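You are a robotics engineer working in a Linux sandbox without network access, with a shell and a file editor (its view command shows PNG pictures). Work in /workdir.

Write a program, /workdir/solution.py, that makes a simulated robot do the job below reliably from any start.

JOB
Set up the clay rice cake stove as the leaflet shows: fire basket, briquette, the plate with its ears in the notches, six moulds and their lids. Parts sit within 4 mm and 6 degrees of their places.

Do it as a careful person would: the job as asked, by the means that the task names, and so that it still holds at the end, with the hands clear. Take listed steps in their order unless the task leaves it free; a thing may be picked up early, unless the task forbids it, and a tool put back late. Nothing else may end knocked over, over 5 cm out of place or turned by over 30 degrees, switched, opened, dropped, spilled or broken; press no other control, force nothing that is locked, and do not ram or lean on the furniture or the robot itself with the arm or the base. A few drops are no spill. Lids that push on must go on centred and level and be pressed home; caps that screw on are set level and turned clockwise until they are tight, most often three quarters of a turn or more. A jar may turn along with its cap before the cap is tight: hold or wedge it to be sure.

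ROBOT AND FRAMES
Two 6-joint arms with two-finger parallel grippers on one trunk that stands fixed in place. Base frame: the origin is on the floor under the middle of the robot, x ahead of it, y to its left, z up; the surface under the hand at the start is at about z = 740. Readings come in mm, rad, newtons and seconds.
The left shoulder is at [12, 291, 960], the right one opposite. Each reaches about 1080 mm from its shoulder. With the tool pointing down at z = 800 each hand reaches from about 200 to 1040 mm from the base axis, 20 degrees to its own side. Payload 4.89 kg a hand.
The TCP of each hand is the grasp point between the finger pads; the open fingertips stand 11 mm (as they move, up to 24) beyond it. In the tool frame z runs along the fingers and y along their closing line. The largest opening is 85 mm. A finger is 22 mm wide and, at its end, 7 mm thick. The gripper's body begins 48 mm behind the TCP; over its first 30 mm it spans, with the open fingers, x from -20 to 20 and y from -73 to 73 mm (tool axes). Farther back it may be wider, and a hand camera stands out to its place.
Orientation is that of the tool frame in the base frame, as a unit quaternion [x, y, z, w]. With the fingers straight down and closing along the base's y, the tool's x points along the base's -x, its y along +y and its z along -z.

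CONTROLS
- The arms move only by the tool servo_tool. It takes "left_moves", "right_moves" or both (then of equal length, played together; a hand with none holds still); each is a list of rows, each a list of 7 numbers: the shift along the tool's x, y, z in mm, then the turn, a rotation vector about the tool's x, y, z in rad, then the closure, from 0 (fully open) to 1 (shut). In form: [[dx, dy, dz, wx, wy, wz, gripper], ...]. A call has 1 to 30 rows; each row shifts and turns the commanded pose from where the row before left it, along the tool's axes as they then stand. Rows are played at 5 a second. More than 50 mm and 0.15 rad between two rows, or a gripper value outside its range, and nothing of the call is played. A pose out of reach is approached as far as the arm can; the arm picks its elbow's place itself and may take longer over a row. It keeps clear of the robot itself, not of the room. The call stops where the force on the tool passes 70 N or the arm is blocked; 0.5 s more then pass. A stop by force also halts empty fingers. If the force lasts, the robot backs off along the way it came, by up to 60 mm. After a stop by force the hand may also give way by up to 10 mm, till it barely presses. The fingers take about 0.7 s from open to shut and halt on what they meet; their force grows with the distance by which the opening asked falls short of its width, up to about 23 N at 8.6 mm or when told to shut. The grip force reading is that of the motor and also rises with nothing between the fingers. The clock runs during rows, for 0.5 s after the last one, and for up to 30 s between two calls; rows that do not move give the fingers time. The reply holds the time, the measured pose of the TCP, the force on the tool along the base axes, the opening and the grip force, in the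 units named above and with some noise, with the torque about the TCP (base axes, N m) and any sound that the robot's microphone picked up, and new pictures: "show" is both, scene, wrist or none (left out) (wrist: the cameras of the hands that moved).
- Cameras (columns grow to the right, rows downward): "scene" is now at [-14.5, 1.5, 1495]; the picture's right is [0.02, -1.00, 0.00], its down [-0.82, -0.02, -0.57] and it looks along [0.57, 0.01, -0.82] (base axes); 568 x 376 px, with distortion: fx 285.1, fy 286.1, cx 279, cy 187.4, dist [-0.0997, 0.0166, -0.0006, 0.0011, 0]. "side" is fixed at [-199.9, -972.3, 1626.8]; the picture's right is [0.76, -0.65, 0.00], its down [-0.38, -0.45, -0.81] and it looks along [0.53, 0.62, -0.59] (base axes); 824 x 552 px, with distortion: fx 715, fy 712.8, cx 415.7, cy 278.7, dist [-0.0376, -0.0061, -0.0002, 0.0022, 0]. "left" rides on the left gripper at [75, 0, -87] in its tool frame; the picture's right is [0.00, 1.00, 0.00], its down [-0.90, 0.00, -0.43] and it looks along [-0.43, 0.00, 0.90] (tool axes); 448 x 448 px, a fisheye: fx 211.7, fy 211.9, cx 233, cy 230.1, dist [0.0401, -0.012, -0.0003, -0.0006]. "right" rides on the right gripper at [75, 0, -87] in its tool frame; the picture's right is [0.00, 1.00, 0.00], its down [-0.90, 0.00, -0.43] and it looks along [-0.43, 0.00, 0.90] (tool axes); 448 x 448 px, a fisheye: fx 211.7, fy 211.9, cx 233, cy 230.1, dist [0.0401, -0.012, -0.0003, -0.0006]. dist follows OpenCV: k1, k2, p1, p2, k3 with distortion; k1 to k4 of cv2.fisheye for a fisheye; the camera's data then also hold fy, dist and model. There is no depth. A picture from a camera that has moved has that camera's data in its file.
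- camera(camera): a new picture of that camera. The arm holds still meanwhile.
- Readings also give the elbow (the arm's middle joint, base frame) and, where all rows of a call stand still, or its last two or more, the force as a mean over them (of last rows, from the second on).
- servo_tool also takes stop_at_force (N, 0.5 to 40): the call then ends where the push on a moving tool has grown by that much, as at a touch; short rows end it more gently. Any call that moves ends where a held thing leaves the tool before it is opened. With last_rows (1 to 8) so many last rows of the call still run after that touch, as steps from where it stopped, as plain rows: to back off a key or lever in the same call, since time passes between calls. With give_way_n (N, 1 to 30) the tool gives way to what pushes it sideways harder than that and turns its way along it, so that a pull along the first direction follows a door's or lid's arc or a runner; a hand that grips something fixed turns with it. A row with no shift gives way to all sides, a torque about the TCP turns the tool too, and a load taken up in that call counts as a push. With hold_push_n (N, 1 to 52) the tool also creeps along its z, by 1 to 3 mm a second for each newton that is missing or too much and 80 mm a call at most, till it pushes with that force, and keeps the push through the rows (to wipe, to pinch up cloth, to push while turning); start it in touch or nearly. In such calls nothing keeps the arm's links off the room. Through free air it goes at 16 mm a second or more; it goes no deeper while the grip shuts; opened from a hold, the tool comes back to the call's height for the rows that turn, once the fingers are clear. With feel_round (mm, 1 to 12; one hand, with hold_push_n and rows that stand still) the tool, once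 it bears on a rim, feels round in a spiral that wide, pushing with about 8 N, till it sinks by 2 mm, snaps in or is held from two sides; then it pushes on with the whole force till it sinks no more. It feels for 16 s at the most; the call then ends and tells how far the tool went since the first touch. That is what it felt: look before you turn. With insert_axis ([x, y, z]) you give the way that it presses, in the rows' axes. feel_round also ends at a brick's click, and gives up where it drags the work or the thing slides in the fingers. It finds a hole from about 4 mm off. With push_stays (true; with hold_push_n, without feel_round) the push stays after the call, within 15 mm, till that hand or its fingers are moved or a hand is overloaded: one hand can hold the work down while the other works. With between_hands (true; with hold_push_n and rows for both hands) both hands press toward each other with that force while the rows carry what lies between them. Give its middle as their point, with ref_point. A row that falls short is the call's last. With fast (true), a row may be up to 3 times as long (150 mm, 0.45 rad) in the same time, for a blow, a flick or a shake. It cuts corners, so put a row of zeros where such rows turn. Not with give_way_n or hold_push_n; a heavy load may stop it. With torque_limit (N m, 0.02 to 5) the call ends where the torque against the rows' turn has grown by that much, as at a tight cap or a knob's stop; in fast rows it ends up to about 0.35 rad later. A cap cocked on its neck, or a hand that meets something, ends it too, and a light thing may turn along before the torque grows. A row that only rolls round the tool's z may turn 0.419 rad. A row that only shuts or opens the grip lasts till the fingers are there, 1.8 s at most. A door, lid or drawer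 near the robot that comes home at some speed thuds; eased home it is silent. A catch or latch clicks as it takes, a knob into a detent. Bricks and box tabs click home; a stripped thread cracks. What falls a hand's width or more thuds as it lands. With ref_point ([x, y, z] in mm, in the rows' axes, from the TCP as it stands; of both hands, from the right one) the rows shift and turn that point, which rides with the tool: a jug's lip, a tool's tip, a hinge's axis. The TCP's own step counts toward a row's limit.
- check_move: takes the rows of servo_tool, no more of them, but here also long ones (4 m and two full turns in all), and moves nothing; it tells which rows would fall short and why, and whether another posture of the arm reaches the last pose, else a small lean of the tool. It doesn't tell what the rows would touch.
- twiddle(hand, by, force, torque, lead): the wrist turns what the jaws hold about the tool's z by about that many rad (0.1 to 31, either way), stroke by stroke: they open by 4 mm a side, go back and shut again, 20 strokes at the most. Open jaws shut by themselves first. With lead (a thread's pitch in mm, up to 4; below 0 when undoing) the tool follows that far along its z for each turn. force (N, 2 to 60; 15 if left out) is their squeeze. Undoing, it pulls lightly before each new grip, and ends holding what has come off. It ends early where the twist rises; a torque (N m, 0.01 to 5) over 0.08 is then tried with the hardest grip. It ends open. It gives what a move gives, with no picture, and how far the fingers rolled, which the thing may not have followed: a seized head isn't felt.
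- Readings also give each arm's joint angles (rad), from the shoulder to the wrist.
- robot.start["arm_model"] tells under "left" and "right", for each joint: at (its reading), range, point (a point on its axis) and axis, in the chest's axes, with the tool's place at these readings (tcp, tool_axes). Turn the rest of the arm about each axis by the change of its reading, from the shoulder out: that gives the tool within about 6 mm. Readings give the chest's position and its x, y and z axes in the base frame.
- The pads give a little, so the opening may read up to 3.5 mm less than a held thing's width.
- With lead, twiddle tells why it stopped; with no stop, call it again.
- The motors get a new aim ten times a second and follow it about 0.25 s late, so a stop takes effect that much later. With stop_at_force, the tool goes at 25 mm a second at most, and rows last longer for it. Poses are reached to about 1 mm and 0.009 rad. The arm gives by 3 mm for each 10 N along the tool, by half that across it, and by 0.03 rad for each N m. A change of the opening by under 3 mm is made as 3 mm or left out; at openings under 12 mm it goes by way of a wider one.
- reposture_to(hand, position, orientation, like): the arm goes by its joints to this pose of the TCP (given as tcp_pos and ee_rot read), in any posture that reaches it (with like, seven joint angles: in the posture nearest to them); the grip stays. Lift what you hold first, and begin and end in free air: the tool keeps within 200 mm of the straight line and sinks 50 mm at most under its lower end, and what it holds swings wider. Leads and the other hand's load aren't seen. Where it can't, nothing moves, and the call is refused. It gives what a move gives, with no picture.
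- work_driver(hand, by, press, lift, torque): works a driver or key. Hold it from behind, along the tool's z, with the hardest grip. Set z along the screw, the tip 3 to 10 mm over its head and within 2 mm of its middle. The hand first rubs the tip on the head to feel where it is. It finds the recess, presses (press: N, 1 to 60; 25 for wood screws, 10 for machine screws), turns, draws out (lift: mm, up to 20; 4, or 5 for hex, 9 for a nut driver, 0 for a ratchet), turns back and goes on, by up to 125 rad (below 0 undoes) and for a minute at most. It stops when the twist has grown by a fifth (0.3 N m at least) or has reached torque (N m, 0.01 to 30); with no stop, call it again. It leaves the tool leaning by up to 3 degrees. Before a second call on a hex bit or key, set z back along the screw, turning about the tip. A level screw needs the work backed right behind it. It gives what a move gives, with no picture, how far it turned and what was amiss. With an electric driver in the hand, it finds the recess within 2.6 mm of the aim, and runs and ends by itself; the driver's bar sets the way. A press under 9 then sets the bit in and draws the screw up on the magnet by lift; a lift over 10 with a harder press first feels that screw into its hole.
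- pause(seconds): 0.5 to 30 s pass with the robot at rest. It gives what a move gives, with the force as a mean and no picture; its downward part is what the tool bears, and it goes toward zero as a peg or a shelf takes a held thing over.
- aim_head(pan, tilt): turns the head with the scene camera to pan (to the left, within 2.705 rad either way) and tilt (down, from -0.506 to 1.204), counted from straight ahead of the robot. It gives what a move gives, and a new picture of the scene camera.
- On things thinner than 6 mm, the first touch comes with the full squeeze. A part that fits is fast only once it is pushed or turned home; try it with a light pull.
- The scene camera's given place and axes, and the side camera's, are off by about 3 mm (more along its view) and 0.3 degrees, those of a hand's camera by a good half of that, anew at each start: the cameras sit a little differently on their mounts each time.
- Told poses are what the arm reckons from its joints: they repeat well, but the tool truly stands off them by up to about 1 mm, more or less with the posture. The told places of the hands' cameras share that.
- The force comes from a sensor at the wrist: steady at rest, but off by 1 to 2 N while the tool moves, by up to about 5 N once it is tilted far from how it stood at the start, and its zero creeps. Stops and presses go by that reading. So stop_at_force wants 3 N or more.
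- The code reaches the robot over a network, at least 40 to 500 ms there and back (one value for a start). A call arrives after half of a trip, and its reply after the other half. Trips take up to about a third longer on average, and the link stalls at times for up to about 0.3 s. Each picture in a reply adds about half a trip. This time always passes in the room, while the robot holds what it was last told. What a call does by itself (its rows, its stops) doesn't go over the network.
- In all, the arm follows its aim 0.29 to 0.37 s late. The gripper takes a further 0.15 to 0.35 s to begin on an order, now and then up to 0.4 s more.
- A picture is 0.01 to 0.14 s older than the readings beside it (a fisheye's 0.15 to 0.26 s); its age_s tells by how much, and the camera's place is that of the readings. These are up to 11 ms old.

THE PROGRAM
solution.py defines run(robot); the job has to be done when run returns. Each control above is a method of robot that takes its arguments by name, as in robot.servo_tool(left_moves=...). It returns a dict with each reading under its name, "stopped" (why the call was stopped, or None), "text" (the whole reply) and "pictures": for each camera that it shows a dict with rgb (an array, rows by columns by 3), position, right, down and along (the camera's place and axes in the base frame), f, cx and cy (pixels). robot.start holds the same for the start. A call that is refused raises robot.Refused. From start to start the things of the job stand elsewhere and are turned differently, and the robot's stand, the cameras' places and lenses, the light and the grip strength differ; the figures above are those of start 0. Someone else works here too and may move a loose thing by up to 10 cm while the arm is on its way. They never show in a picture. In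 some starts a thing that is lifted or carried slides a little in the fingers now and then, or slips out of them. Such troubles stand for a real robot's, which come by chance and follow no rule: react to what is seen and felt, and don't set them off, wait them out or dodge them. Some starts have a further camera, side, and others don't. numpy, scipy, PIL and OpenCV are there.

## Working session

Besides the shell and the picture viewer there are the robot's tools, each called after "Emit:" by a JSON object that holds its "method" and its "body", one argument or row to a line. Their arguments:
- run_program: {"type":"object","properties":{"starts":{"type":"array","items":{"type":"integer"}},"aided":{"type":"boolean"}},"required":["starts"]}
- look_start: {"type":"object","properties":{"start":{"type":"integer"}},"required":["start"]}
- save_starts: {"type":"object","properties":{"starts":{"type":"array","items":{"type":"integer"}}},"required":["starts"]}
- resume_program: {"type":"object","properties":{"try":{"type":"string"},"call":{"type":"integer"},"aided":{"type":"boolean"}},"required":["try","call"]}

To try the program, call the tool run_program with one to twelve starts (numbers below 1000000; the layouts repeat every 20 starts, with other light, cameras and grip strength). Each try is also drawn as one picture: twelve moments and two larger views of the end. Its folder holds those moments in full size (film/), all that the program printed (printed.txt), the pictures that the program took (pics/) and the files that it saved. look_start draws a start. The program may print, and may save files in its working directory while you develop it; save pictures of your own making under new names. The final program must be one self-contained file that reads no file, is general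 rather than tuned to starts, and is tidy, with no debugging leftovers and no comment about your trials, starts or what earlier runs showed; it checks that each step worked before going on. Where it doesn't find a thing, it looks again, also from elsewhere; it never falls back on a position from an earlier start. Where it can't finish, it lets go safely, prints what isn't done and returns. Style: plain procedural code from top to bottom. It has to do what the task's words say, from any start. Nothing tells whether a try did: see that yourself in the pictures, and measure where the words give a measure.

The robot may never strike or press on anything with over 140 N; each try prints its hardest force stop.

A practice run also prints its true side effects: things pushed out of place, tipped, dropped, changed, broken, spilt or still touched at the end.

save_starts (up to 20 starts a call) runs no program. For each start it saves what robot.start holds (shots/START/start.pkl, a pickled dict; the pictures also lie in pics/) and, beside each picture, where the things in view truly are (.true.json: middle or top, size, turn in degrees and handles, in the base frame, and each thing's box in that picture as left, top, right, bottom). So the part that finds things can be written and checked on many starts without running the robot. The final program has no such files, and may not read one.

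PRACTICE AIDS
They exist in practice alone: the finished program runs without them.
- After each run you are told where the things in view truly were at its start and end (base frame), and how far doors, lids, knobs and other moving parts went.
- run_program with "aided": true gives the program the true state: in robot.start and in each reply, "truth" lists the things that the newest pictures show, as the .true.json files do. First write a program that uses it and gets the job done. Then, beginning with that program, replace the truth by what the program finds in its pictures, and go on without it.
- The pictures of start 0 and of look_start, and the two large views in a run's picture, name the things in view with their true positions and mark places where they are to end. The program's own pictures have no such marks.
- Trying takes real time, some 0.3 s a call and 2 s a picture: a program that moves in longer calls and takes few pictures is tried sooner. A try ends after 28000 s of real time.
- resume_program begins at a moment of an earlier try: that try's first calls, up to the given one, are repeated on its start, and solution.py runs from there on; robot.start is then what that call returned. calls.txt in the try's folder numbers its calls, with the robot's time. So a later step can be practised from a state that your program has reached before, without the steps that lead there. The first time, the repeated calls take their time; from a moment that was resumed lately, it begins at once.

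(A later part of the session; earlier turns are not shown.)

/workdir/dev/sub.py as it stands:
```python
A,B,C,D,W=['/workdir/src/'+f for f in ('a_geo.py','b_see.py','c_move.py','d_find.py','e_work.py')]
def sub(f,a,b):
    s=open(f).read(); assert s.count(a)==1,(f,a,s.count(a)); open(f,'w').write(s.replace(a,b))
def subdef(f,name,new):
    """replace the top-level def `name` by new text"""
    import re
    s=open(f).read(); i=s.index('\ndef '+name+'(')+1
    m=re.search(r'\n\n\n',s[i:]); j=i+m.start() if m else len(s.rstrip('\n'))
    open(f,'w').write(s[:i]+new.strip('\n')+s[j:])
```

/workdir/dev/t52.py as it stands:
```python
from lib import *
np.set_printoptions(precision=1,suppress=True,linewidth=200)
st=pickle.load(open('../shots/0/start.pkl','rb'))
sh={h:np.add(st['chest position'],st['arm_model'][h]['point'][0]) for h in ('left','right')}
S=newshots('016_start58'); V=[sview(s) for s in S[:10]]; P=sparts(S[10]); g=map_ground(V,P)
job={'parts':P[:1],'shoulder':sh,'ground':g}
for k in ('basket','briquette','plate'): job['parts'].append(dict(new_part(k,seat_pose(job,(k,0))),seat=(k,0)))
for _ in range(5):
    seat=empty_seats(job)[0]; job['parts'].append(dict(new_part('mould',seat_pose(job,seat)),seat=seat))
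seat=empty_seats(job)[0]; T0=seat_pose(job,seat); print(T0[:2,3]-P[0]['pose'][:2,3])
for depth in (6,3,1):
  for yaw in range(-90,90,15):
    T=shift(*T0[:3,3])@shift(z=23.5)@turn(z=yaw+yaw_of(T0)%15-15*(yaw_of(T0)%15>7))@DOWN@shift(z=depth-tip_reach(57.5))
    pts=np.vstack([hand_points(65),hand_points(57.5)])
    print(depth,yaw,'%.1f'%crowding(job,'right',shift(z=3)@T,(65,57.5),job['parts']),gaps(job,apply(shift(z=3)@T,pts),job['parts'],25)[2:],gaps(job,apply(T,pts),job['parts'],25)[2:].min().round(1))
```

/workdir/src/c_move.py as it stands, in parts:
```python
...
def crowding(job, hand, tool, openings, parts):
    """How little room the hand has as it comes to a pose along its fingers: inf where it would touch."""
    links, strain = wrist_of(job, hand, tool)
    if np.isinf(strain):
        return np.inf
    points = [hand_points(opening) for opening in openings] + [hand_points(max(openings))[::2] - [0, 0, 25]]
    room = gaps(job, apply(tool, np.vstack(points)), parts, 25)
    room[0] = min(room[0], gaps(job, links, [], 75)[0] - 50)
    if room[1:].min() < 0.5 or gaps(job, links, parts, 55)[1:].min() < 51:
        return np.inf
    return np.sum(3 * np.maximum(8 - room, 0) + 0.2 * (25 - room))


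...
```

```bash
cd /workdir && cat src/b_see.py src/d_find.py
```

```text
# ---------------------------------------------------------------- pictures

CAMERA = shift(75, 0, -87) @ turn(y=-25.6) @ turn(z=90)  # a hand's camera in the tool frame


def to_pixels(view, local):
    """Pixels of points given in a camera's frame."""
    x, y, z = local[..., 0], local[..., 1], local[..., 2]
    k = view["dist"]
    if view["model"] == "fisheye":
        r = np.hypot(x, y) + 1e-9
        angle = np.minimum(np.arctan2(r, z), 1.5)
        scale = angle * np.polyval([k[3], k[2], k[1], k[0], 1], angle ** 2) / r
        u, v = x * scale, y * scale
    else:
        a, b = np.clip(x / np.maximum(z, 1), -1.6, 1.6), np.clip(y / np.maximum(z, 1), -1.6, 1.6)
        r2 = a * a + b * b
        scale = np.polyval([k[4], k[1], k[0], 1], r2)
        u = a * scale + 2 * k[2] * a * b + k[3] * (r2 + 2 * a * a)
        v = b * scale + k[2] * (r2 + 2 * b * b) + 2 * k[3] * a * b
    return np.stack([view["cx"] + view["f"] * u, view["cy"] + view["fy"] * v], -1)


def project(view, points):
    return to_pixels(view, apply(invert(view["pose"]), points))


def sight_lines(view, pixels):
    """Directions in the base frame through pixels of a hand camera."""
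    u, v = (pixels[:, 0] - view["cx"]) / view["f"], (pixels[:, 1] - view["cy"]) / view["fy"]
    k, bent = view["dist"], np.hypot(u, v) + 1e-9
    angle = bent
    for _ in range(6):
        angle = bent / np.polyval([k[3], k[2], k[1], k[0], 1], angle ** 2)
    return np.c_[u / bent * np.sin(angle), v / bent * np.sin(angle), np.cos(angle)] @ view["pose"][:3, :3].T


def sample(image, pixels):
    pixels = pixels.astype(np.float32)
    return cv2.remap(image, pixels[..., 0], pixels[..., 1], cv2.INTER_LINEAR)


def classify(rgb):
    """How much each pixel looks like wood, clay, dark clay, black or something pale.

    Brightness and hue are taken relative to the table top, which cancels exposure and colour cast.
    """
    logs = np.log(cv2.GaussianBlur(rgb, (0, 0), 0.7) + 4)
    tones = np.dstack([logs[..., 1], logs[..., 0] - logs[..., 1], logs[..., 1] - logs[..., 2]])
    woody = (tones[..., 0] > 4.2) & (np.abs(tones[..., 1] - 0.21) < 0.13) & (tones[..., 2] > 0.28)
    tones -= np.median(tones[woody], 0) if woody.sum() > 300 else np.array([5.0, 0.21, 0.45])
    ranges = np.array([[(-0.9, 0.4), (-0.04, 0.05), (-0.07, 0.2)], [(-1.6, -0.1), (0.18, 0.5), (-0.11, 0.3)],
                       [(-2.6, -0.7), (0.04, 0.16), (-0.35, -0.2)], [(-3.5, -0.6), (-0.3, -0.1), (-0.55, -0.25)],
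                       [(-0.35, 1.0), (-0.9, -0.14), (-0.9, -0.28)]], np.float32)
    excess = np.maximum(ranges[..., 0] - tones[:, :, None], 0) + np.maximum(tones[:, :, None] - ranges[..., 1], 0)
    misfit = ((excess / np.float32([0.2, 0.045, 0.07])) ** 2).sum(-1)
    odds = np.exp(-0.5 * (misfit - misfit.min(-1, keepdims=True)))
    return [np.ascontiguousarray(c) for c in np.moveaxis(odds / odds.sum(-1, keepdims=True), -1, 0)]


def make_view(picture, opening=None, mount=np.eye(4)):
    """A picture with its camera's pose, its colour classes and a mask of what the hand does not hide."""
    view = {key: picture[key] for key in ("f", "fy", "cx", "cy", "dist", "model")}
    pose = np.eye(4)
    pose[:3, :3] = Rotation.from_matrix(np.c_[picture["right"], picture["down"], picture["along"]]).as_matrix()
    pose[:3, 3] = picture["position"]
    view["pose"] = pose @ mount
    view["rgb"] = picture["rgb"].astype(np.float32)
    view["colours"] = classify(view["rgb"])
    clear = np.ones(view["rgb"].shape[:2], np.uint8)
    if opening is not None:
        rows, columns = np.indices(clear.shape)
        clear[np.hypot(columns - view["cx"], rows - view["cy"]) > 1.12 * view["f"]] = 0
        for box in hand_boxes(opening)[:-1]:
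            corners = to_pixels(view, apply(invert(CAMERA @ mount), box_points(box, 12)))
            cv2.fillConvexPoly(clear, cv2.convexHull(corners.round().astype(np.int32)), 0)
    view["clear"] = cv2.erode(clear, np.ones((5, 5), np.uint8), borderValue=0).astype(np.float32)
    return view


# ---------------------------------------------------------------- locating a part by its edges

# How far a pose may be off: three shifts and three turns.
LEVEL = (20, 20, 0.05, 0.02, 0.02, 20)
NEARLY = (3, 3, 3, 4, 4, 4)
IN_HAND = (2, 0.7, 4, 1.5, 5, 1)
ANY_POSE = (10, 10, 10, 20, 20, 20)
MOUNT = (1.5, 1.5, 2.5, 0.2, 0.2, 0.2)


def match_edges(view, kind, pose, others, reach):
    """Search across a part's predicted edges for the edges in a picture.

    Gives the part's points, the directions of search, the pixels found and how sure each one is.
    """
    eye = view["pose"][:3, 3]
    points, across, near, far = outline(kind, apply(invert(pose), eye))
    sight = apply(pose, points + 0.5 * across) - eye
    depth, behind = render(others, eye, unit(sight))
    shown = (depth > np.linalg.norm(sight, axis=1) - 3) & ~((near == CLAY) & (far < 0) & (behind == CLAY))
    if not shown.any():
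        return np.zeros((0, 3)), np.zeros((0, 2)), np.zeros((0, 2)), np.zeros(0)
    points, across, near, far = points[shown], across[shown], near[shown], np.where(far < 0, behind, far)[shown]
    pixels = project(view, apply(pose, points))
    normals = unit(project(view, apply(pose, points + 0.2 * across)) - pixels)
    steps = np.arange(-reach - 2, reach + 2.1, 0.5)
    rays = pixels[:, None] + steps[:, None] * normals[:, None]
    keep = sample(view["clear"], pixels[:, None] + np.array([-1.5, 1.5])[:, None] * normals[:, None]).min(1) > 0.99
    sideways = normals[:, None, ::-1] * [-1, 1]
    rgb = sum(sample(view["rgb"], rays + s * sideways) for s in (-1, 0, 1)) / 3
    classes = np.stack([sample(c, rays) for c in view["colours"]])
    own = classes[near, np.arange(len(points))]
    change = np.linalg.norm(rgb[:, 5:-3] - rgb[:, 3:-5], axis=-1)
    contrast = change / (rgb[:, 4:-4].mean(-1) + 25)
    likely = (0.1 + 0.9 * own[:, :-8]) * (1 - 0.75 * own[:, 8:] * (near != far)[:, None])
    score = np.sqrt(contrast) * likely * sample(view["clear"], rays)[:, 4:-4]
    peak = (change[:, 1:-1] >= change[:, :-2]) & (change[:, 1:-1] >= change[:, 2:])
    score = score[:, 1:-1] * peak * np.exp(-0.5 * (steps[5:-5] / (1.2 * reach)) ** 2)
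    best, index = score.argmax(1), np.arange(len(points))
    before, at, after = (change[index, best + k] for k in range(3))
    offset = steps[best + 5] + 0.25 * np.clip((after - before) / (2 * at - before - after + 1e-6), -1, 1)
    sure = np.clip(contrast[index, best + 1] / 0.15, 0, 1) * np.clip(score[index, best] / 0.1, 0, 1)
    return points[keep], normals[keep], (pixels + offset[:, None] * normals)[keep], sure[keep]


def nudge(values):
    return shift(*values[:3]) @ turn(*values[3:])


def fit(kind, pose, views, freedom, others=(), reaches=(10, 6, 4, 2.5, 2), frame=None, mount_freedom=None):
    """Refine a part's pose so that its edges meet those in the pictures.

    freedom holds how far the pose may be off (three shifts, three turns) in frame, by default the
    part's own. With mount_freedom the error of the camera's mount is solved for as well.
    Gives the pose, the share of its edges that were found, and the mount's error.
    """
    frame = pose @ shift(z=SHAPES[kind]["height"] / 2) if frame is None else frame
    local = invert(frame) @ pose
    sigma = np.array([*freedom, *(mount_freedom or [])], float)
    values = np.zeros(len(sigma))

    def unpack(v):
        return frame @ nudge(v[:6]) @ local, nudge(v[6:]) if mount_freedom else np.eye(4)

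    def misses(v):
        part, mount = unpack(v)
        return np.concatenate([((to_pixels(view, apply(invert(view["pose"] @ mount) @ part, points)) - found)
                                * normals).sum(1) for view, (points, normals, found, _) in zip(views, matches)])

    for reach in reaches:
        part, mount = unpack(values)
        matches = [match_edges(dict(view, pose=view["pose"] @ mount), kind, part, others, reach) for view in views]
        sure = np.concatenate([m[3] for m in matches])
        if len(sure) < 12:
            return pose, 0.0, np.eye(4)
        miss = misses(values)
        slopes = np.stack([(misses(values + 0.01 * e) - miss) / 0.01 for e in np.eye(len(values))], 1)
        step = np.zeros(len(values))
        for scale in np.array([1, 0.6, 0.4, 0.3, 0.25, 0.25]) * reach:
            weight = sure / (1 + ((miss + slopes @ step) / scale) ** 2) ** 2
            normal = slopes.T @ (slopes * weight[:, None]) + np.diag(sigma ** -2)
            step = -np.linalg.solve(normal, slopes.T @ (weight * miss) + values / sigma ** 2)
        values = values + step
    part, mount = unpack(values)
    return part, float(np.mean(sure * np.exp(-0.5 * misses(values) ** 2))), mount


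def colour_match(view, kind, pose, others=()):
    """How well a picture's colours fill a part's outline and end at it, and how much of the part is in sight."""
    eye, shape = view["pose"][:3, 3], SHAPES[kind]
    middle = apply(pose, [0, 0, shape["height"] / 2])
    sight = unit(middle - eye)
    across = unit(np.cross(sight, [0.6, 0.8, 0]))
    grid = np.mgrid[-1:1:36j, -1:1:36j].reshape(2, -1).T * shape["size"] * 1.4
    directions = unit(middle + grid @ [across, np.cross(sight, across)] - eye)
    depth, colour = render([{"kind": kind, "pose": pose}], eye, directions)
    inside = colour >= 0
    steps = ndimage.distance_transform_edt(~inside.reshape(36, 36)).ravel()
    pixels = project(view, eye + 100 * directions)[None]
    clear, blocked = sample(view["clear"], pixels)[0] > 0.99, render(others, eye, directions)[0]
    seen = inside & clear & (blocked > depth)
    if not seen.any():
        return 0.0, 0.0
    filled = np.stack([sample(cv2.dilate(c, None), pixels)[0] for c in view["colours"]])[colour[seen], seen]
    free = ndimage.binary_erosion(np.isinf(blocked).reshape(36, 36), border_value=1).ravel()
    around = (steps > 1.5) & (steps < 4) & clear & free
    spilt = sum(sample(view["colours"][c], pixels)[0][around].sum() for c in set(colour[seen])) / max(around.sum(), 50)
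    return float(filled.mean() - max(spilt - 0.15, 0)), seen.sum() / inside.sum()


# ---------------------------------------------------------------- finding parts

# How a standing part looks from above: the height of its face, and rings on it with their colours.
FACES = {
    "brazier": (118, [(0, 95, [BROWN]), (115, 124, [CLAY])]),
    "plate": (10, [(0, 42, [BROWN]), (99, 109, [BROWN]), (118, 130, [WOOD, CLAY, BLACK, PALE])]),
    "basket": (22, [(0, 30, [BLACK]), (34, 45, [BLACK]), (52, 62, [WOOD, CLAY, BROWN])]),
    "briquette": (23, [(0, 18, [BLACK]), (18, 28, [BLACK]), (36, 46, [WOOD, CLAY, BROWN])]),
    "mould": (30, [(0, 20, [BROWN]), (24, 29, [CLAY]), (33, 40, [WOOD])]),
    "lid": (8, [(0, 16, [CLAY]), (16, 26, [CLAY]), (32, 39, [WOOD])]),
}
# The least share of its edges, of its colours and of its outline that has to show.
PROOF = {"brazier": (0.52, 0.7, 0.6), "plate": (0.65, 0.78, 0.6), "basket": (0.52, 0.76, 0.8),
         "briquette": (0.73, 0.65, 0.8), "mould": (0.52, 0.7, 0.8), "lid": (0.55, 0.93, 0.8)}


def level_grid(middle, reach, step, z):
    across = np.arange(-reach, reach + 0.1, step)
    return np.stack(np.meshgrid(middle[0] + across, middle[1] + across, [z], indexing="ij"), -1)[:, :, 0]


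def likely_spots(view, kind, reach):
    """Places on the table where a picture has the colours of a standing part, the best first."""
    height, rings = FACES[kind]
    step = 5.0 if kind in ("brazier", "plate") else 2.5
    grid = level_grid(view["pose"][:3, 3], reach + 130, step, TABLE + height)
    pixels = project(view, grid)
    clear = sample(view["clear"], pixels)
    score = np.ones(clear.shape, np.float32)
    for inner, outer, colours in rings:
        radius = np.linalg.norm(level_grid((0, 0), step * np.ceil(outer / step), step, 0), axis=-1)
        ring = ((radius >= inner) & (radius <= outer)).astype(np.float32)
        shown = cv2.filter2D(clear, -1, ring / ring.sum())
        found = cv2.filter2D(sample(sum(view["colours"][c] for c in colours), pixels) * clear, -1, ring / ring.sum())
        score *= found / np.maximum(shown, 0.6)
    peaks = (score == ndimage.maximum_filter(score, int(SHAPES[kind]["radius"] / step) * 2 + 1)) & (score > 0.15)
    peaks &= np.linalg.norm(grid[..., :2] - view["pose"][:2, 3], axis=-1) < reach
    return grid[peaks][np.argsort(-score[peaks])][:10, :2]


def best_yaw(views, kind, pose):
    """The turn of a standing plate or brazier that suits its ears or notches best."""
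    if kind == "plate":
        colour = BROWN
        marks = [(x, y, PLATE_THICK, 1) for x in (-126, -118, 118, 126) for y in (-10, 0, 10)]
        marks += [(x + dx, y + dy, 5, -0.5) for x, y in hole_centres() for dx, dy in circle(14, 0, 6)[:, :2]]
    else:
        colour = CLAY
        marks = [(x, side * y, 118, weight) for x in (-122, -119, 119, 122) for side in (-1, 1)
                 for y, weight in ((4, -1), (13, -1), (22, 1), (28, 1))]
    marks, yaws = np.array(marks, float), np.arange(-90, 90, 1.0)
    points = np.stack([apply(pose @ turn(z=yaw), marks[:, :3]) for yaw in yaws])
    score = 0
    for view in views:
        pixels = project(view, points)
        score += ((sample(view["colours"][colour], pixels) - 0.7) * sample(view["clear"], pixels)) @ marks[:, 3]
    return yaws[score.argmax()]


def new_part(kind, pose):
    """seat: where it belongs, once it sits there; views: the pictures that showed it lying askew."""
    return {"kind": kind, "pose": pose, "seat": None, "views": [], "range": np.inf, "failures": 0}


def overlap(a, b):
    """Whether two parts would take up the same room on the table."""
    return apart(a["pose"], b["pose"]) < sum(min(SHAPES[part["kind"]]["radius"], 92) for part in (a, b)) - 8


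def standing_parts(view, kinds, others=(), expected=()):
    """The parts that a picture plainly shows standing on the table, the surest first."""
    found, reach = [], min(1.35 * (view["pose"][2, 3] - TABLE), 1000)
    for kind in kinds:
        large = kind in ("plate", "brazier")
        spots = [part["pose"][:2, 3] for part in expected if part["kind"] == kind]
        for spot in spots + list(likely_spots(view, kind, reach)):
            pose = shift(*spot, TABLE)
            if any(overlap(new_part(kind, pose), other) for other in others):
                continue
            if large:
                pose = pose @ turn(z=best_yaw([view], kind, pose))
            pose, support, _ = fit(kind, pose, [view], LEVEL, others)
            colours, shown = colour_match(view, kind, pose, others)
            if np.all(np.greater((support, colours, shown), PROOF[kind])):
                part = new_part(kind, shift(*pose[:2, 3], TABLE) @ turn(z=yaw_of(pose) * large))
                part["range"] = np.linalg.norm(pose[:3, 3] - view["pose"][:3, 3])
                found.append((support * colours ** 2, part))
    kept = []
    for _, part in sorted(found, key=lambda entry: -entry[0]):
        if not any(overlap(part, other) for other in kept):
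            kept.append(part)
    return kept
< truncated lines 284-405 >
...od, pale, seen = np.zeros((3,) + grid.shape[:2])
    for view in views:
        pixels = project(view, grid)
        shown = sample(view["clear"], pixels) > 0.99
        shown &= np.linalg.norm(grid[..., :2] - view["pose"][:2, 3], axis=-1) < 2.5 * (view["pose"][2, 3] - TABLE)
        wood = np.maximum(wood, sample(view["colours"][WOOD], pixels) * shown)
        pale += sample(view["colours"][PALE], pixels) * shown
        seen += shown
    labels, count = ndimage.label(ndimage.binary_opening(wood > 0.7, iterations=3))
    top = filled_hull(labels == 1 + np.bincount(labels.ravel(), minlength=2)[1:].argmax())
    foreign = (pale > 0.3 * seen) & (wood < 0.5) & ndimage.binary_erosion(top, iterations=4)
    for part in parts:
        extent = max(SHAPES[part["kind"]]["radius"], 40)
        foreign &= np.linalg.norm(grid[..., :2] - part["pose"][:2, 3], axis=-1) > extent
    foreign = ndimage.binary_opening(foreign)
    labels, count = ndimage.label(ndimage.binary_dilation(foreign, iterations=3))
    labels *= foreign
    walls = np.zeros_like(top)
    walls[0, 0] = True
    for label in range(1, count + 1):
        if (labels == label).sum() > 15:
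            walls |= filled_hull(labels == label)
    return {"top": top, "back": grid[top, 0].max(initial=600), "inland": MAP_STEP * ndimage.distance_transform_edt(top),
            "room": MAP_STEP * (ndimage.distance_transform_edt(~walls) - ndimage.distance_transform_edt(walls))}


def filled_hull(mask):
    filled = np.zeros(mask.shape, np.uint8)
    if mask.any():
        cv2.fillConvexPoly(filled, cv2.convexHull(np.argwhere(mask)[:, ::-1].astype(np.int32)), 1)
    return filled > 0


def ground_at(ground, layer, points):
    cells = np.clip(np.round((points[..., :2] - MAP_MIDDLE + MAP_REACH) / MAP_STEP), 0, len(ground[layer]) - 1)
    return ground[layer][cells[..., 0].astype(int), cells[..., 1].astype(int)]

# ---------------------------------------------------------------- keeping track of the parts

COUNT = {"basket": 1, "briquette": 1, "plate": 1, "mould": 6, "lid": 6}


def loose(job, kind=None):
    return [part for part in job["parts"] if not part["seat"] and kind in (None, part["kind"])]


def seated(job, seat):
    return next((part for part in job["parts"] if part["seat"] == seat), None)


def all_but(job, part):
    return [other for other in job["parts"] if other is not part]


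def missing(job):
    """The kinds of which not every part is accounted for."""
    return [kind for kind, count in COUNT.items() if sum(part["kind"] == kind for part in job["parts"]) < count]


def wanting(job, kind):
    """Whether a part of a kind is still needed while none is at hand."""
    return kind in missing(job) and not loose(job, kind)


def seat_pose(job, seat):
    """Where a part belongs, given where the parts under it sit."""
    kind, number = seat
    if kind == "mould":
        plate = seated(job, ("plate", 0))["pose"]
        return plate @ shift(*hole_centres()[number], PLATE_THICK - 17)
    if kind == "lid":
        return seated(job, ("mould", number))["pose"] @ shift(z=24)
    return job["parts"][0]["pose"] @ shift(z={"basket": 44, "briquette": 48, "plate": LEDGE}[kind])


def empty_seats(job):
    """The seats still to fill, in the leaflet's order; of the plate's holes, those far from the right hand first."""
    plate = seated(job, ("plate", 0))
    holes = np.argsort(-apply(plate["pose"], np.c_[hole_centres(), np.zeros(6)])[:, 1]) if plate else range(6)
    seats = [(kind, int(number)) for kind, count in COUNT.items() for number in (holes if count > 1 else [0])]
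    return [seat for seat in seats if not seated(job, seat)]


def in_seat(job, views, seat):
    """The part in a seat if the pictures show it sitting right, else None."""
    kind, target = seat[0], seat_pose(job, seat)
    others = all_but(job, seated(job, seat))
    pose, support, _ = fit(kind, target, views, LEVEL, others, (6, 4, 2.5, 2))
    colours = np.mean([colour_match(view, kind, pose, others)[0] for view in views])
    turned = abs(yaw_of(invert(target) @ pose)) * (kind == "plate")
    tilt = tilt_of(fit(kind, pose, views, NEARLY, others, (4, 2.5, 2))[0]) * (kind != "lid")
    if support < PROOF[kind][0] or colours < 0.8 or apart(pose, target) > 3.0 or max(turned, tilt) > 4.5:
        return None
    # What goes on top is aimed between this part's middle and the middle of its seat.
    return dict(new_part(kind, pose if kind == "plate" else shift(*(pose - target)[:2, 3] / 2) @ target), seat=seat)


def forget(job, part):
    """Drop a part from the list, and note its last place as one to search."""
    job["parts"] = all_but(job, part)
    job["suspects"].append(part["pose"][:3, 3])


def update_parts(job, view, expected=()):
    """Bring the parts that stand on the table up to date from a picture; gives those that it shows."""
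    fixed = [part for part in job["parts"] if part["seat"] or part["views"]]
    kinds = [kind for kind, count in COUNT.items() if sum(part["kind"] == kind for part in fixed) < count]
    shown = []
    for new in standing_parts(view, kinds, fixed, expected):
        place = new["pose"][:3, 3]
        on_leaflet = ground_at(job["ground"], "room", place) < -55  # the map's fringe may hold real parts
        if new["range"] > 620 or on_leaflet or not ground_at(job["ground"], "top", place):
            continue
        rivals = [part for part in loose(job) if not part["views"] and overlap(part, new)]
        same = [part for part in rivals if part["kind"] == new["kind"]]
        if same:
            if new["range"] < 1.3 * same[0]["range"] or apart(new["pose"], same[0]["pose"]) > 8:
                same[0].update(pose=new["pose"], range=new["range"])
            shown.append(same[0])
        elif all(new["range"] < part["range"] for part in rivals):
            for part in rivals:
                job["parts"] = all_but(job, part)
            job["parts"].append(new)
            shown.append(new)
    for part in loose(job):
        if not part["views"] and not any(part is other for other in shown) and bare(view, part, fixed):
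            forget(job, part)
    return shown


def hand_for(job, spot):
    """The hand in use if it can look at a spot, else the one nearer to it."""
    far = {hand: np.linalg.norm(spot[:2] - job["shoulder"][hand][:2]) for hand in job["shoulder"]}
    return job["hand"] if far[job["hand"]] < 780 else min(far, key=far.get)


def find_near(job, kind, views, spot):
    """List a missing part if the pictures show it near a spot, any way up; gives places farther off worth a look."""
    known, basket = job["parts"], seated(job, ("basket", 0))
    found, farther = [(None, 0)], []
    if kind == "plate":
        found.append(best_guess(kind, plate_guesses(views, known, job["ground"], spot), views, known, 14))
    else:
        for place in odd_spots(views, kind, known, job["ground"], spot, 300):
            if np.linalg.norm((place - spot)[:2]) < 170:
                found.append(best_guess(kind, tumbled_guesses(kind, place), views, known, 14))
            else:
                farther.append(place)
    if kind == "briquette" and basket and apart(basket["pose"], shift(*spot)) < 130:
        pose, quality = best_guess(kind, basket_guesses(basket["pose"]), views, known, 6)
        found.append((pose, quality - 0.25))  # the basket's own edges lend some support to any guess
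    pose, quality = max(found, key=lambda entry: entry[1])
    if quality > 0.3:
        standing = tilt_of(pose) < 8 and pose[2, 3] < TABLE + 4
        if standing:
            pose = shift(*pose[:2, 3], TABLE) @ turn(z=yaw_of(pose) * (kind == "plate"))
        part = new_part(kind, pose)
        if not standing or apart(pose, known[0]["pose"]) < 170:
            part["views"] = views
        known.append(part)
    return farther


def inspect(job, spot):
    """Look at a spot from several sides and list the missing parts near it; gives places farther off worth a look."""
    hand, brazier = hand_for(job, spot), job["parts"][0]["pose"]
    use(job, hand)
    out = apart(shift(*spot), brazier)
    height = 250 if "plate" in missing(job) else 200 if out < 130 else 150
    views = [look_down(job, hand, spot + offset, height) for offset in circle(65, 0, 3)[:, :3]]
    if 70 < out < 200 and height < 250:  # a part may hide under the brazier's overhang
        outward = (spot - brazier[:3, 3]) * 240 / out
        views += [look_down(job, hand, brazier[:3, 3] + apply(turn(z=yaw), outward), 130) for yaw in (-22, 22)]
    for kind, count in COUNT.items():
        for part in loose(job, kind)[count - sum(bool(seated(job, (kind, n))) for n in range(count)):]:
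            job["parts"] = all_but(job, part)
    for part in loose(job):
        if apart(part["pose"], shift(*spot)) < 150:
            pose, quality = rate_pose(part["kind"], part["pose"], views, all_but(job, part), (4, 2, 2))
            if quality < 0.3 or np.linalg.norm((pose - part["pose"])[:3, 3]) > 8:
                job["parts"] = all_but(job, part)
    for seat in empty_seats(job):
        if seat[0] == empty_seats(job)[0][0] and seat[0] in missing(job) and out < 130:
            job["parts"] += filter(None, [in_seat(job, views[:3], seat)])
    farther = []
    for kind in missing(job):
        for _ in range(COUNT[kind]):
            count = len(job["parts"])
            places = find_near(job, kind, views, spot)
            if len(job["parts"]) == count or kind not in missing(job):
                break
        farther += places * (kind in missing(job))
    return farther


def search(job, kind):
    """Look where parts went missing and, while none of a kind is at hand, over the whole table."""
    for _ in range(3):
        if job["suspects"] and missing(job):
            job["suspects"] += inspect(job, job["suspects"].pop())[::-1]
    job["suspects"] = []
    if not wanting(job, kind):
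        return
    spots = level_grid(job["parts"][0]["pose"][:2, 3], 750, 250, TABLE).reshape(-1, 3)
    spots = spots[ground_at(job["ground"], "inland", spots) > 20]
    spots = spots[ground_at(job["ground"], "room", spots) > -60]
    views = []
    for spot in sorted(spots, key=lambda spot: (spot[1] * job["shoulder"][job["hand"]][1] < 0, abs(spot[1]))):
        use(job, "left" if spot[1] > 0 else "right")
        views.append(look_down(job, job["hand"], spot, 300))
        update_parts(job, views[-1])
        if not wanting(job, kind):
            return
    middle = job["parts"][0]["pose"][:3, 3]
    for spot in odd_spots(views, kind, job["parts"], job["ground"], middle, 800) + [*middle + circle(110, 0, 5)[:, :3]]:
        if wanting(job, kind):
            inspect(job, spot)


# ---------------------------------------------------------------- the brazier

def spot_brazier(job, views):
    """The brazier's rough place, from these pictures or else from new ones of the head's camera."""
    for pan in (0.0, 0.5, -0.5, 0.0):
        found = [part for view in views for part in standing_parts(view, ["brazier"])]
        if found:
            return min(found, key=lambda part: part["range"])["pose"]
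        for hand in job["aim"]:
            park(job, hand)
        job["reading"] = job["robot"].aim_head(pan=pan, tilt=0.95)
        views = [make_view(job["reading"]["pictures"]["scene"])] + [look(job, hand) for hand in job["aim"]]
    raise Stuck("the brazier is nowhere to be seen")


def measure_brazier(job, hand):
    """Look into the brazier with the hand turned three ways: that gives its pose and the camera's own error."""
    brazier = job["parts"][0]
    use(job, hand)
    job["mount"].pop(hand, None)
    side = np.sign(job["shoulder"][hand][1])
    for _ in range(3):
        middle = brazier["pose"][:3, 3]
        views = [look_down(job, hand, middle + [ahead, 0, 0], height, yaw)
                 for ahead, height, yaw in ((0, 215, 85 * side), (0, 215, -85 * side), (0, 215, 0), (-50, 160, 0))]
        pose, _, _ = fit("brazier", brazier["pose"], views, LEVEL, reaches=(20, 10, 5))
        pose = pose @ turn(z=best_yaw(views, "brazier", pose))
        pose, support, mount = fit("brazier", pose, views, LEVEL, reaches=(8, 5, 3, 2, 2, 2), mount_freedom=MOUNT)
        if support > 0.6:
            brazier["pose"], job["mount"][hand] = pose, mount
            return [dict(view, pose=view["pose"] @ mount) for view in views]
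        brazier["pose"] = spot_brazier(job, views)
    raise Stuck("the brazier can't be measured")


def survey(job):
    """Find the brazier, the leaflet and the loose parts."""
    start = job["robot"].start["pictures"]
    views = [make_view(start[hand], FULL_OPENING) for hand in job["aim"]]
    brazier = new_part("brazier", spot_brazier(job, views + [make_view(start["scene"])]))
    brazier["seat"] = ("brazier", 0)
    job["parts"].append(brazier)
    for hand, aside in (("left", 270), ("right", -330)):
        job["hand"] = hand
        use(job, hand)
        views.append(look_down(job, hand, brazier["pose"][:3, 3] + [-55, aside, 0], 300))
        job["ground"] = map_ground(views, job["parts"])
    for hand in ("right", "left"):
        views += measure_brazier(job, hand)
    job["ground"] = map_ground(views, job["parts"])
    for view in views:
        update_parts(job, view)
    job["ground"] = map_ground(views, job["parts"])
    job["suspects"] = []


def follow_stove(job, view, load):
    """Check in a picture that the stove stands where it stood, and take up any small difference."""
    anchor = seated(job, ("plate", 0)) or job["parts"][0]
    pose, support, _ = fit(anchor["kind"], anchor["pose"], [view], LEVEL, all_but(job, anchor) + load, (6, 4, 2.5, 2))
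    if support < 0.45:
        return False
    change = pose @ invert(anchor["pose"])
    if anchor["kind"] == "brazier":
        change = shift(*(pose - anchor["pose"])[:2, 3])
    for part in job["parts"]:
        if part["seat"]:
            part["pose"] = change @ part["pose"]
    return True


def refind_stove(job, hand):
    """Find the stove again, with all that sits in it, after it was moved."""
    brazier, plate = job["parts"][0], seated(job, ("plate", 0))
    before = brazier["pose"]
    views = [look_down(job, hand, before[:3, 3] + offset, 260) for offset in circle(50, 0, 3)[:, :3]]
    starts = [shift(*spot, TABLE) for view in views for spot in likely_spots(view, "brazier", 250)[:1]] + [before]
    pose, support, _ = max((fit("brazier", start, views, LEVEL, reaches=(14, 8, 4, 2)) for start in starts),
                           key=lambda entry: entry[1])
    if support < 0.4:
        raise Stuck("the stove is no longer to be seen")
    pose = shift(*pose[:3, 3]) @ turn(z=yaw_of(before))
    if plate:
        above = pose @ invert(before) @ plate["pose"]
        pose = pose @ turn(z=best_yaw(views, "plate", above))
    else:
        pose = fit("brazier", pose @ turn(z=best_yaw(views, "brazier", pose)), views, LEVEL)[0]
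    for part in job["parts"]:
        if part["seat"]:
            part["pose"] = pose @ invert(before) @ part["pose"]
```

```bash
cd /workdir/dev && cp -r ../src /tmp/src_before_p13 && (timeout 280 python3 t43.py > /tmp/b43.txt 2>&1 & timeout 280 python3 t32.py 0 > /tmp/b32.txt 2>&1; wait) ; cat > p13.py <<'E'
from sub import *
sub(C,"    return np.sum(3 * np.maximum(8 - room, 0) + 0.2 * (25 - room))",
"    return 3 * max(8 - room[0], 0) + 0.5 * max(8 - room[1:].min(), 0) ** 2 + 0.2 * np.sum(25 - room)")
E
python3 p13.py; cat lib.py | head -30; python3 t52.py | head -12; nproc; tail -30 /tmp/b32.txt
```

```text
import sys, pickle, json, glob, time
sys.path.insert(0,'/workdir/dev')
from PIL import Image
for _f in sorted(glob.glob('/workdir/src/[a-z]_*.py')): exec(compile(open(_f).read(),_f,'exec'))
from geo import mosaic, gamma, load
NAMES={'fire basket':'basket','charcoal briquette':'briquette','mould plate':'plate','clay mould':'mould','clay lid':'lid','clay brazier':'brazier'}
def tpose(t):
    k=NAMES[t['name']]
    return shift(t['centre'][0],t['centre'][1],t['foot_top_z'][0] if t['tilt']==0 else t['centre'][2]-SHAPES[k]['height']/2)@turn(z=t['yaw'])
def shots(run): return {s[0]:s for s in pickle.load(open(f'/workdir/runs/{run}/shots.pkl','rb'))}
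def draw(view,kind,pose,scale=3,half=None,g=0.7,out=None):
    e=outline(kind,(invert(pose)@view['pose'])[:3,3]); px=project(view,apply(pose,e[0]))
    c=project(view,apply(pose,[0,0,SHAPES[kind]['height']/2]))
    half=half or int(np.abs(px-c).max()+10); out=out or 2*half*scale; scale=out/(2*half)
    M=np.array([[-scale,0,out/2+scale*c[0]],[0,-scale,out/2+scale*c[1]]])
    im=cv2.warpAffine(gamma(view['rgb'],g),M,(out,out),flags=cv2.INTER_CUBIC)
    ok=sample(view['clear'],px[None])[0]>0.99
    for p,o in zip(px,ok):
        q=M@[p[0],p[1],1]; cv2.circle(im,(int(round(q[0])),int(round(q[1]))),1,(0,255,0) if o else (0,0,255),-1)
    return im
def classes(view):
    pal=np.array([[230,220,60],[255,60,0],[120,60,140],[0,0,0],[255,255,255]])
    im=np.dstack(view['colours'])@pal
    return (im*(0.5+0.5*view['clear'][...,None])+(1-view['clear'][...,None])*np.array([0,100,60])).astype(np.uint8)[::-1,::-1]
def all_views(step=1):
    """(tag, view, truth parts) from the old aided runs, new-format runs and the start pictures"""
    M=pickle.load(open('/workdir/dev/mounts.pkl','rb'))
    def tp(T): return [{'kind':NAMES[t['name']],'pose':tpose(t),'tilt':t['tilt']} for t in T if t['name'] in NAMES]
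    for run in ['005_start0','006_start1','006_start9','006_start10']:
        for name,(n,pic,T,p,R,o) in list(shots(run).items())[::step]:
[ 36.  -62.6]
6 -90 inf [ 8.3 25.   3.5 22.8 -0.3] -1.8
6 -75 inf [14.2  3.5 12.8 -0.4] -2.1
6 -60 24.3 [17.6  3.5  4.1  4.1] 0.5
6 -45 inf [14.2  3.5 -0.4 12.8] -2.1
6 -30 inf [ 8.3 25.   3.5 -0.3 22.8] -1.8
6 -15 inf [ 3.8 25.   3.5 -0.4] -2.1
6 0 35.9 [ 1.3 25.  25.   3.5  4.1] 0.5
6 15 inf [ 0.4 25.  25.   3.5 12.8] 0.1
6 30 32.5 [ 1.3 25.  25.   3.5 22.8 22.8] 0.5
6 45 inf [ 0.4 25.  25.   3.5 12.8] 0.1
6 60 35.9 [ 1.3 25.  25.   3.5  4.1] 0.5
2
NONE basket 79 brazier [756. -10.] rel [-192.   94.] r 214.0 axis [ 83. -52.  19.] gap 2.0
NONE basket 79 brazier [605. -11.] rel [-124.  138.] r 186.0 axis [ 24. -95.  19.] gap 31.0
('mould', 0) 6 6
cpu 135.15757377000003 68
('mould', 58) 6 6
('mould', 90) 6 6
('mould', 180) 6 6
('lid', 0) 6 6
('lid', 129) 6 6
('briquette', 0) 8 8
('briquette', 90) 8 8
('basket', 0) 8 8
('basket', 79) 6 8
6.235776892000004
```

```bash
cd /workdir/dev && (timeout 560 python3 t51.py 0 > /tmp/o0.txt & timeout 560 python3 t51.py 1 > /tmp/o1.txt; wait; cat /tmp/o0.txt /tmp/o1.txt); (timeout 280 python3 t43.py > /tmp/a43.txt 2>&1 & timeout 280 python3 t32.py 0 > /tmp/a32.txt 2>&1; wait); echo; diff /tmp/b43.txt /tmp/a43.txt | head -60; cat /tmp/a32.txt
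```

```text
0 [556.  41.] 776 y60 p0 r15.7 | 776 y-30 p0 r7.6 | 776 y-30 p0 r7.6 | 776 y30 p0 r7.6 | 776 y75 p0 r3.6 | 776 y60 p0 r4.1
6 [557.  39.] 776 y-60 p0 r15.7 | 776 y30 p0 r7.6 | 776 y30 p0 r7.6 | 776 y-30 p0 r7.6 | 776 y-75 p0 r3.6 | 776 y-60 p0 r4.1
2 [608.  -9.] 776 y-60 p0 r15.7 | 776 y30 p0 r7.6 | 776 y30 p0 r7.6 | 776 y-30 p0 r7.6 | 776 y-75 p0 r3.6 | 776 y-60 p0 r4.1
4 [506. -10.] 776 y-60 p0 r15.7 | 776 y30 p0 r7.6 | 776 y30 p0 r7.6 | 776 y-30 p0 r7.6 | 776 y-75 p0 r3.6 | 776 y-60 p0 r4.1
8 [507.  41.] 776 y-60 p0 r15.7 | 776 y30 p0 r7.6 | 776 y30 p0 r7.6 | 776 y-30 p0 r7.6 | 776 y-75 p0 r3.6 | 776 y-60 p0 r4.1
18 [607. 139.] 776 y-60 p0 r15.7 | 776 y30 p0 r7.6 | 776 y30 p0 r7.6 | 776 y-30 p0 r7.6 | 776 y-75 p0 r3.6 | 776 y-60 p0 r4.1
12 [556.  41.] 776 y-60 p0 r15.7 | 776 y30 p0 r7.6 | 776 y30 p0 r7.6 | 776 y-30 p0 r7.6 | 776 y-75 p0 r3.6 | 776 y-60 p0 r4.1
13 [456.  39.] 776 y60 p0 r15.7 | 776 y-30 p0 r7.6 | 776 y-30 p0 r7.6 | 776 y30 p0 r7.6 | 776 y75 p0 r3.6 | 776 y60 p0 r4.1
17 [557.  40.] 776 y-60 p0 r15.7 | 776 y30 p0 r7.6 | 776 y30 p0 r7.6 | 776 y-30 p0 r7.6 | 776 y-75 p0 r3.6 | 776 y-60 p0 r4.1
1 [756. -10.] 776 y-60 p0 r15.7 | 776 y30 p0 r7.6 | 776 y30 p0 r7.6 | 776 y-30 p0 r7.6 | 776 y-75 p0 r3.6 | 776 y-60 p0 r4.1
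3 [605. -11.] 776 y60 p0 r15.7 | 776 y-30 p0 r7.6 | 776 y-30 p0 r7.6 | 776 y30 p0 r7.6 | 776 y75 p0 r3.6 | 776 y60 p0 r4.1
5 [557.  90.] 776 y-60 p0 r15.7 | 776 y30 p0 r7.6 | 776 y30 p0 r7.6 | 776 y-30 p0 r7.6 | 776 y-75 p0 r3.6 | 776 y-60 p0 r4.1
7 [507. -59.] 776 y-60 p0 r15.7 | 776 y30 p0 r7.6 | 776 y30 p0 r7.6 | 776 y-30 p0 r7.6 | 776 y-75 p0 r3.6 | 776 y-60 p0 r4.1
9 [558. 141.] 776 y-60 p0 r15.7 | 776 y30 p0 r7.6 | 776 y30 p0 r7.6 | 776 y-30 p0 r7.6 | 776 y-75 p0 r3.6 | 776 y-60 p0 r4.1
11 [458.  39.] 776 y60 p0 r15.7 | 776 y-30 p0 r7.6 | 776 y-30 p0 r7.6 | 776 y30 p0 r7.6 | 776 y75 p0 r3.6
15 [458. -10.] 776 y-60 p0 r15.7 | 776 y30 p0 r7.6 | 776 y30 p0 r7.6 | 776 y-30 p0 r7.6 | 776 y-75 p0 r3.6 | 776 y-60 p0 r4.1

1,22c1,22
< 012_start21 yaw 90 [756. -10.] [781.   0. -11.  -0.  -0.] [  0. -38.  48.] [(22, array([ -0., -14.])), (31, array([ -0., -15.])), None]
< 012_start22 yaw 90 [608.  -9.] [781.   0. -11.  -0.  -0.] [  0. -38.  48.] [(22, array([ -0., -14.])), (31, array([ -0., -15.])), None]
< 012_start23 yaw 90 [605. -11.] [781.   0. -11.  -0.  -0.] [  0. -38.  48.] [(22, array([  0., -14.])), (31, array([  0., -15.])), None]
< 012_start24 yaw -90 [506. -10.] [781. -15. -11.  -0.  -0.] [  0. -38.  48.] [(22, array([ -0., -14.])), (31, array([ -0., -15.])), None]
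< 012_start25 yaw 90 [557.  90.] [781.   0. -11.  -0.  -0.] [  0. -38.  48.] [(22, array([ -0., -14.])), (31, array([ -0., -15.])), None]
< 012_start27 yaw 90 [507. -59.] [781.   0. -11.  -0.  -0.] [  0. -38.  48.] [(22, array([ -0., -14.])), (31, array([ -0., -15.])), None]
< 012_start28 yaw -90 [507.  41.] [781. -15. -11.  -0.  -0.] [  0. -38.  48.] [(22, array([ -0., -14.])), (31, array([ -0., -15.])), None]
< 012_start29 yaw -90 [558. 141.] [781.   0. -11.  -0.  -0.] [  0. -38.  48.] [(22, array([ -0., -14.])), (31, array([ -0., -15.])), None]
< 014_start37 yaw -90 [557.  40.] [781.   0. -11.  -0.  -0.] [  0. -38.  48.] [(22, array([ -0., -14.])), (31, array([ -0., -15.])), None]
< 014_start38 yaw -90 [607. 139.] [781.   0. -11.  -0.  -0.] [  0. -38.  48.] [(22, array([ -0., -14.])), (31, array([ -0., -15.])), None]
< 014_start39 yaw -90 [457.  90.] [781. -45. -11.  -0.   0.] [  0. -38.  48.] [(22, array([ -0., -14.])), (31, array([ -0., -15.])), None]
< 014_start40 yaw -90 [557.  40.] [781.   0. -11.  -0.  -0.] [  0. -38.  48.] [(22, array([  0., -14.])), (31, array([  0., -15.])), None]
< 014_start42 yaw -90 [607. -11.] [781.   0. -11.  -0.  -0.] [  0. -38.  48.] [(22, array([ -0., -14.])), (31, array([ -0., -15.])), None]
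< 014_start43 yaw 90 [607. -10.] [781.   0. -11.  -0.  -0.] [  0. -38.  48.] [(22, array([  0., -14.])), (31, array([  0., -15.])), None]
< 015_start38 yaw -90 [607. 139.] [781.   0. -11.  -0.  -0.] [  0. -38.  48.] [(22, array([ -0., -14.])), (31, array([ -0., -15.])), None]
< 015_start40 yaw -90 [557.  40.] [781.   0. -11.  -0.  -0.] [  0. -38.  48.] [(22, array([  0., -14.])), (31, array([  0., -15.])), None]
< 015_start42 yaw -90 [607. -11.] [781.   0. -11.  -0.  -0.] [  0. -38.  48.] [(22, array([ -0., -14.])), (31, array([ -0., -15.])), None]
< 015_start44 yaw -90 [506. -10.] [781. -15. -11.  -0.  -0.] [  0. -38.  48.] [(22, array([ -0., -14.])), (31, array([ -0., -15.])), None]
< 015_start45 yaw -90 [557.  89.] [781.   0. -11.  -0.  -0.] [  0. -38.  48.] [(22, array([ -0., -14.])), (31, array([ -0., -15.])), None]
< 015_start46 yaw -90 [558.  40.] [781.  30. -11.  -0.   0.] [  0. -38.  48.] [(22, array([ -0., -14.])), (31, array([ -0., -15.])), None]
< 015_start47 yaw 90 [508. -60.] [781.   0. -11.  -0.  -0.] [  0. -38.  48.] [(22, array([ -0., -14.])), (31, array([ -0., -15.])), None]
< 015_start48 yaw -90 [507.  39.] [781. -15. -11.  -0.  -0.] [  0. -38.  48.] [(22, array([ -0., -14.])), (31, array([ -0., -15.])), None]
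---
> 012_start21 yaw 90 [756. -10.] [781.   0. -11.  -0.  -0.] [  0. -38.  48.] [(19, array([ -0., -14.])), (35, array([ -0., -15.])), None]
> 012_start22 yaw 90 [608.  -9.] [781.   0. -11.  -0.  -0.] [  0. -38.  48.] [(19, array([ -0., -14.])), (35, array([ -0., -15.])), None]
> 012_start23 yaw 90 [605. -11.] [781.   0. -11.  -0.  -0.] [  0. -38.  48.] [(19, array([  0., -14.])), (35, array([  0., -15.])), None]
> 012_start24 yaw -90 [506. -10.] [781. -15. -11.  -0.  -0.] [  0. -38.  48.] [(19, array([ -0., -14.])), (35, array([ -0., -15.])), None]
> 012_start25 yaw 90 [557.  90.] [781.   0. -11.  -0.  -0.] [  0. -38.  48.] [(19, array([ -0., -14.])), (35, array([ -0., -15.])), None]
> 012_start27 yaw 90 [507. -59.] [781.   0. -11.  -0.  -0.] [  0. -38.  48.] [(19, array([ -0., -14.])), (35, array([ -0., -15.])), None]
> 012_start28 yaw -90 [507.  41.] [781. -15. -11.  -0.  -0.] [  0. -38.  48.] [(19, array([ -0., -14.])), (35, array([ -0., -15.])), None]
> 012_start29 yaw -90 [558. 141.] [781.   0. -11.  -0.  -0.] [  0. -38.  48.] [(19, array([ -0., -14.])), (35, array([ -0., -15.])), None]
> 014_start37 yaw -90 [557.  40.] [781.   0. -11.  -0.  -0.] [  0. -38.  48.] [(19, array([ -0., -14.])), (35, array([ -0., -15.])), None]
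> 014_start38 yaw -90 [607. 139.] [781.   0. -11.  -0.  -0.] [  0. -38.  48.] [(19, array([ -0., -14.])), (35, array([ -0., -15.])), None]
> 014_start39 yaw -90 [457.  90.] [781. -45. -11.  -0.   0.] [  0. -38.  48.] [(19, array([ -0., -14.])), (35, array([ -0., -15.])), None]
> 014_start40 yaw -90 [557.  40.] [781.   0. -11.  -0.  -0.] [  0. -38.  48.] [(19, array([  0., -14.])), (35, array([  0., -15.])), None]
> 014_start42 yaw -90 [607. -11.] [781.   0. -11.  -0.  -0.] [  0. -38.  48.] [(19, array([ -0., -14.])), (35, array([ -0., -15.])), None]
> 014_start43 yaw 90 [607. -10.] [781.   0. -11.  -0.  -0.] [  0. -38.  48.] [(19, array([  0., -14.])), (35, array([  0., -15.])), None]
> 015_start38 yaw -90 [607. 139.] [781.   0. -11.  -0.  -0.] [  0. -38.  48.] [(19, array([ -0., -14.])), (35, array([ -0., -15.])), None]
> 015_start40 yaw -90 [557.  40.] [781.   0. -11.  -0.  -0.] [  0. -38.  48.] [(19, array([  0., -14.])), (35, array([  0., -15.])), None]
> 015_start42 yaw -90 [607. -11.] [781.   0. -11.  -0.  -0.] [  0. -38.  48.] [(19, array([ -0., -14.])), (35, array([ -0., -15.])), None]
> 015_start44 yaw -90 [506. -10.] [781. -15. -11.  -0.  -0.] [  0. -38.  48.] [(19, array([ -0., -14.])), (35, array([ -0., -15.])), None]
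> 015_start45 yaw -90 [557.  89.] [781.   0. -11.  -0.  -0.] [  0. -38.  48.] [(19, array([ -0., -14.])), (35, array([ -0., -15.])), None]
> 015_start46 yaw -90 [558.  40.] [781.  30. -11.  -0.   0.] [  0. -38.  48.] [(19, array([ -0., -14.])), (35, array([ -0., -15.])), None]
> 015_start47 yaw 90 [508. -60.] [781.   0. -11.  -0.  -0.] [  0. -38.  48.] [(19, array([ -0., -14.])), (35, array([ -0., -15.])), None]
> 015_start48 yaw -90 [507.  39.] [781. -15. -11.  -0.  -0.] [  0. -38.  48.] [(19, array([ -0., -14.])), (35, array([ -0., -15.])), None]
NONE basket 79 brazier [756. -10.] rel [-192.   94.] r 214.0 axis [ 83. -52.  19.] gap 2.0
NONE basket 79 brazier [605. -11.] rel [-124.  138.] r 186.0 axis [ 24. -95.  19.] gap 31.0
('mould', 0) 6 6
cpu 132.59724372299993 68
('mould', 58) 6 6
('mould', 90) 6 6
('mould', 180) 6 6
('lid', 0) 6 6
('lid', 129) 6 6
('briquette', 0) 8 8
('briquette', 90) 8 8
('basket', 0) 8 8
('basket', 79) 6 8
6.504974204000007
```

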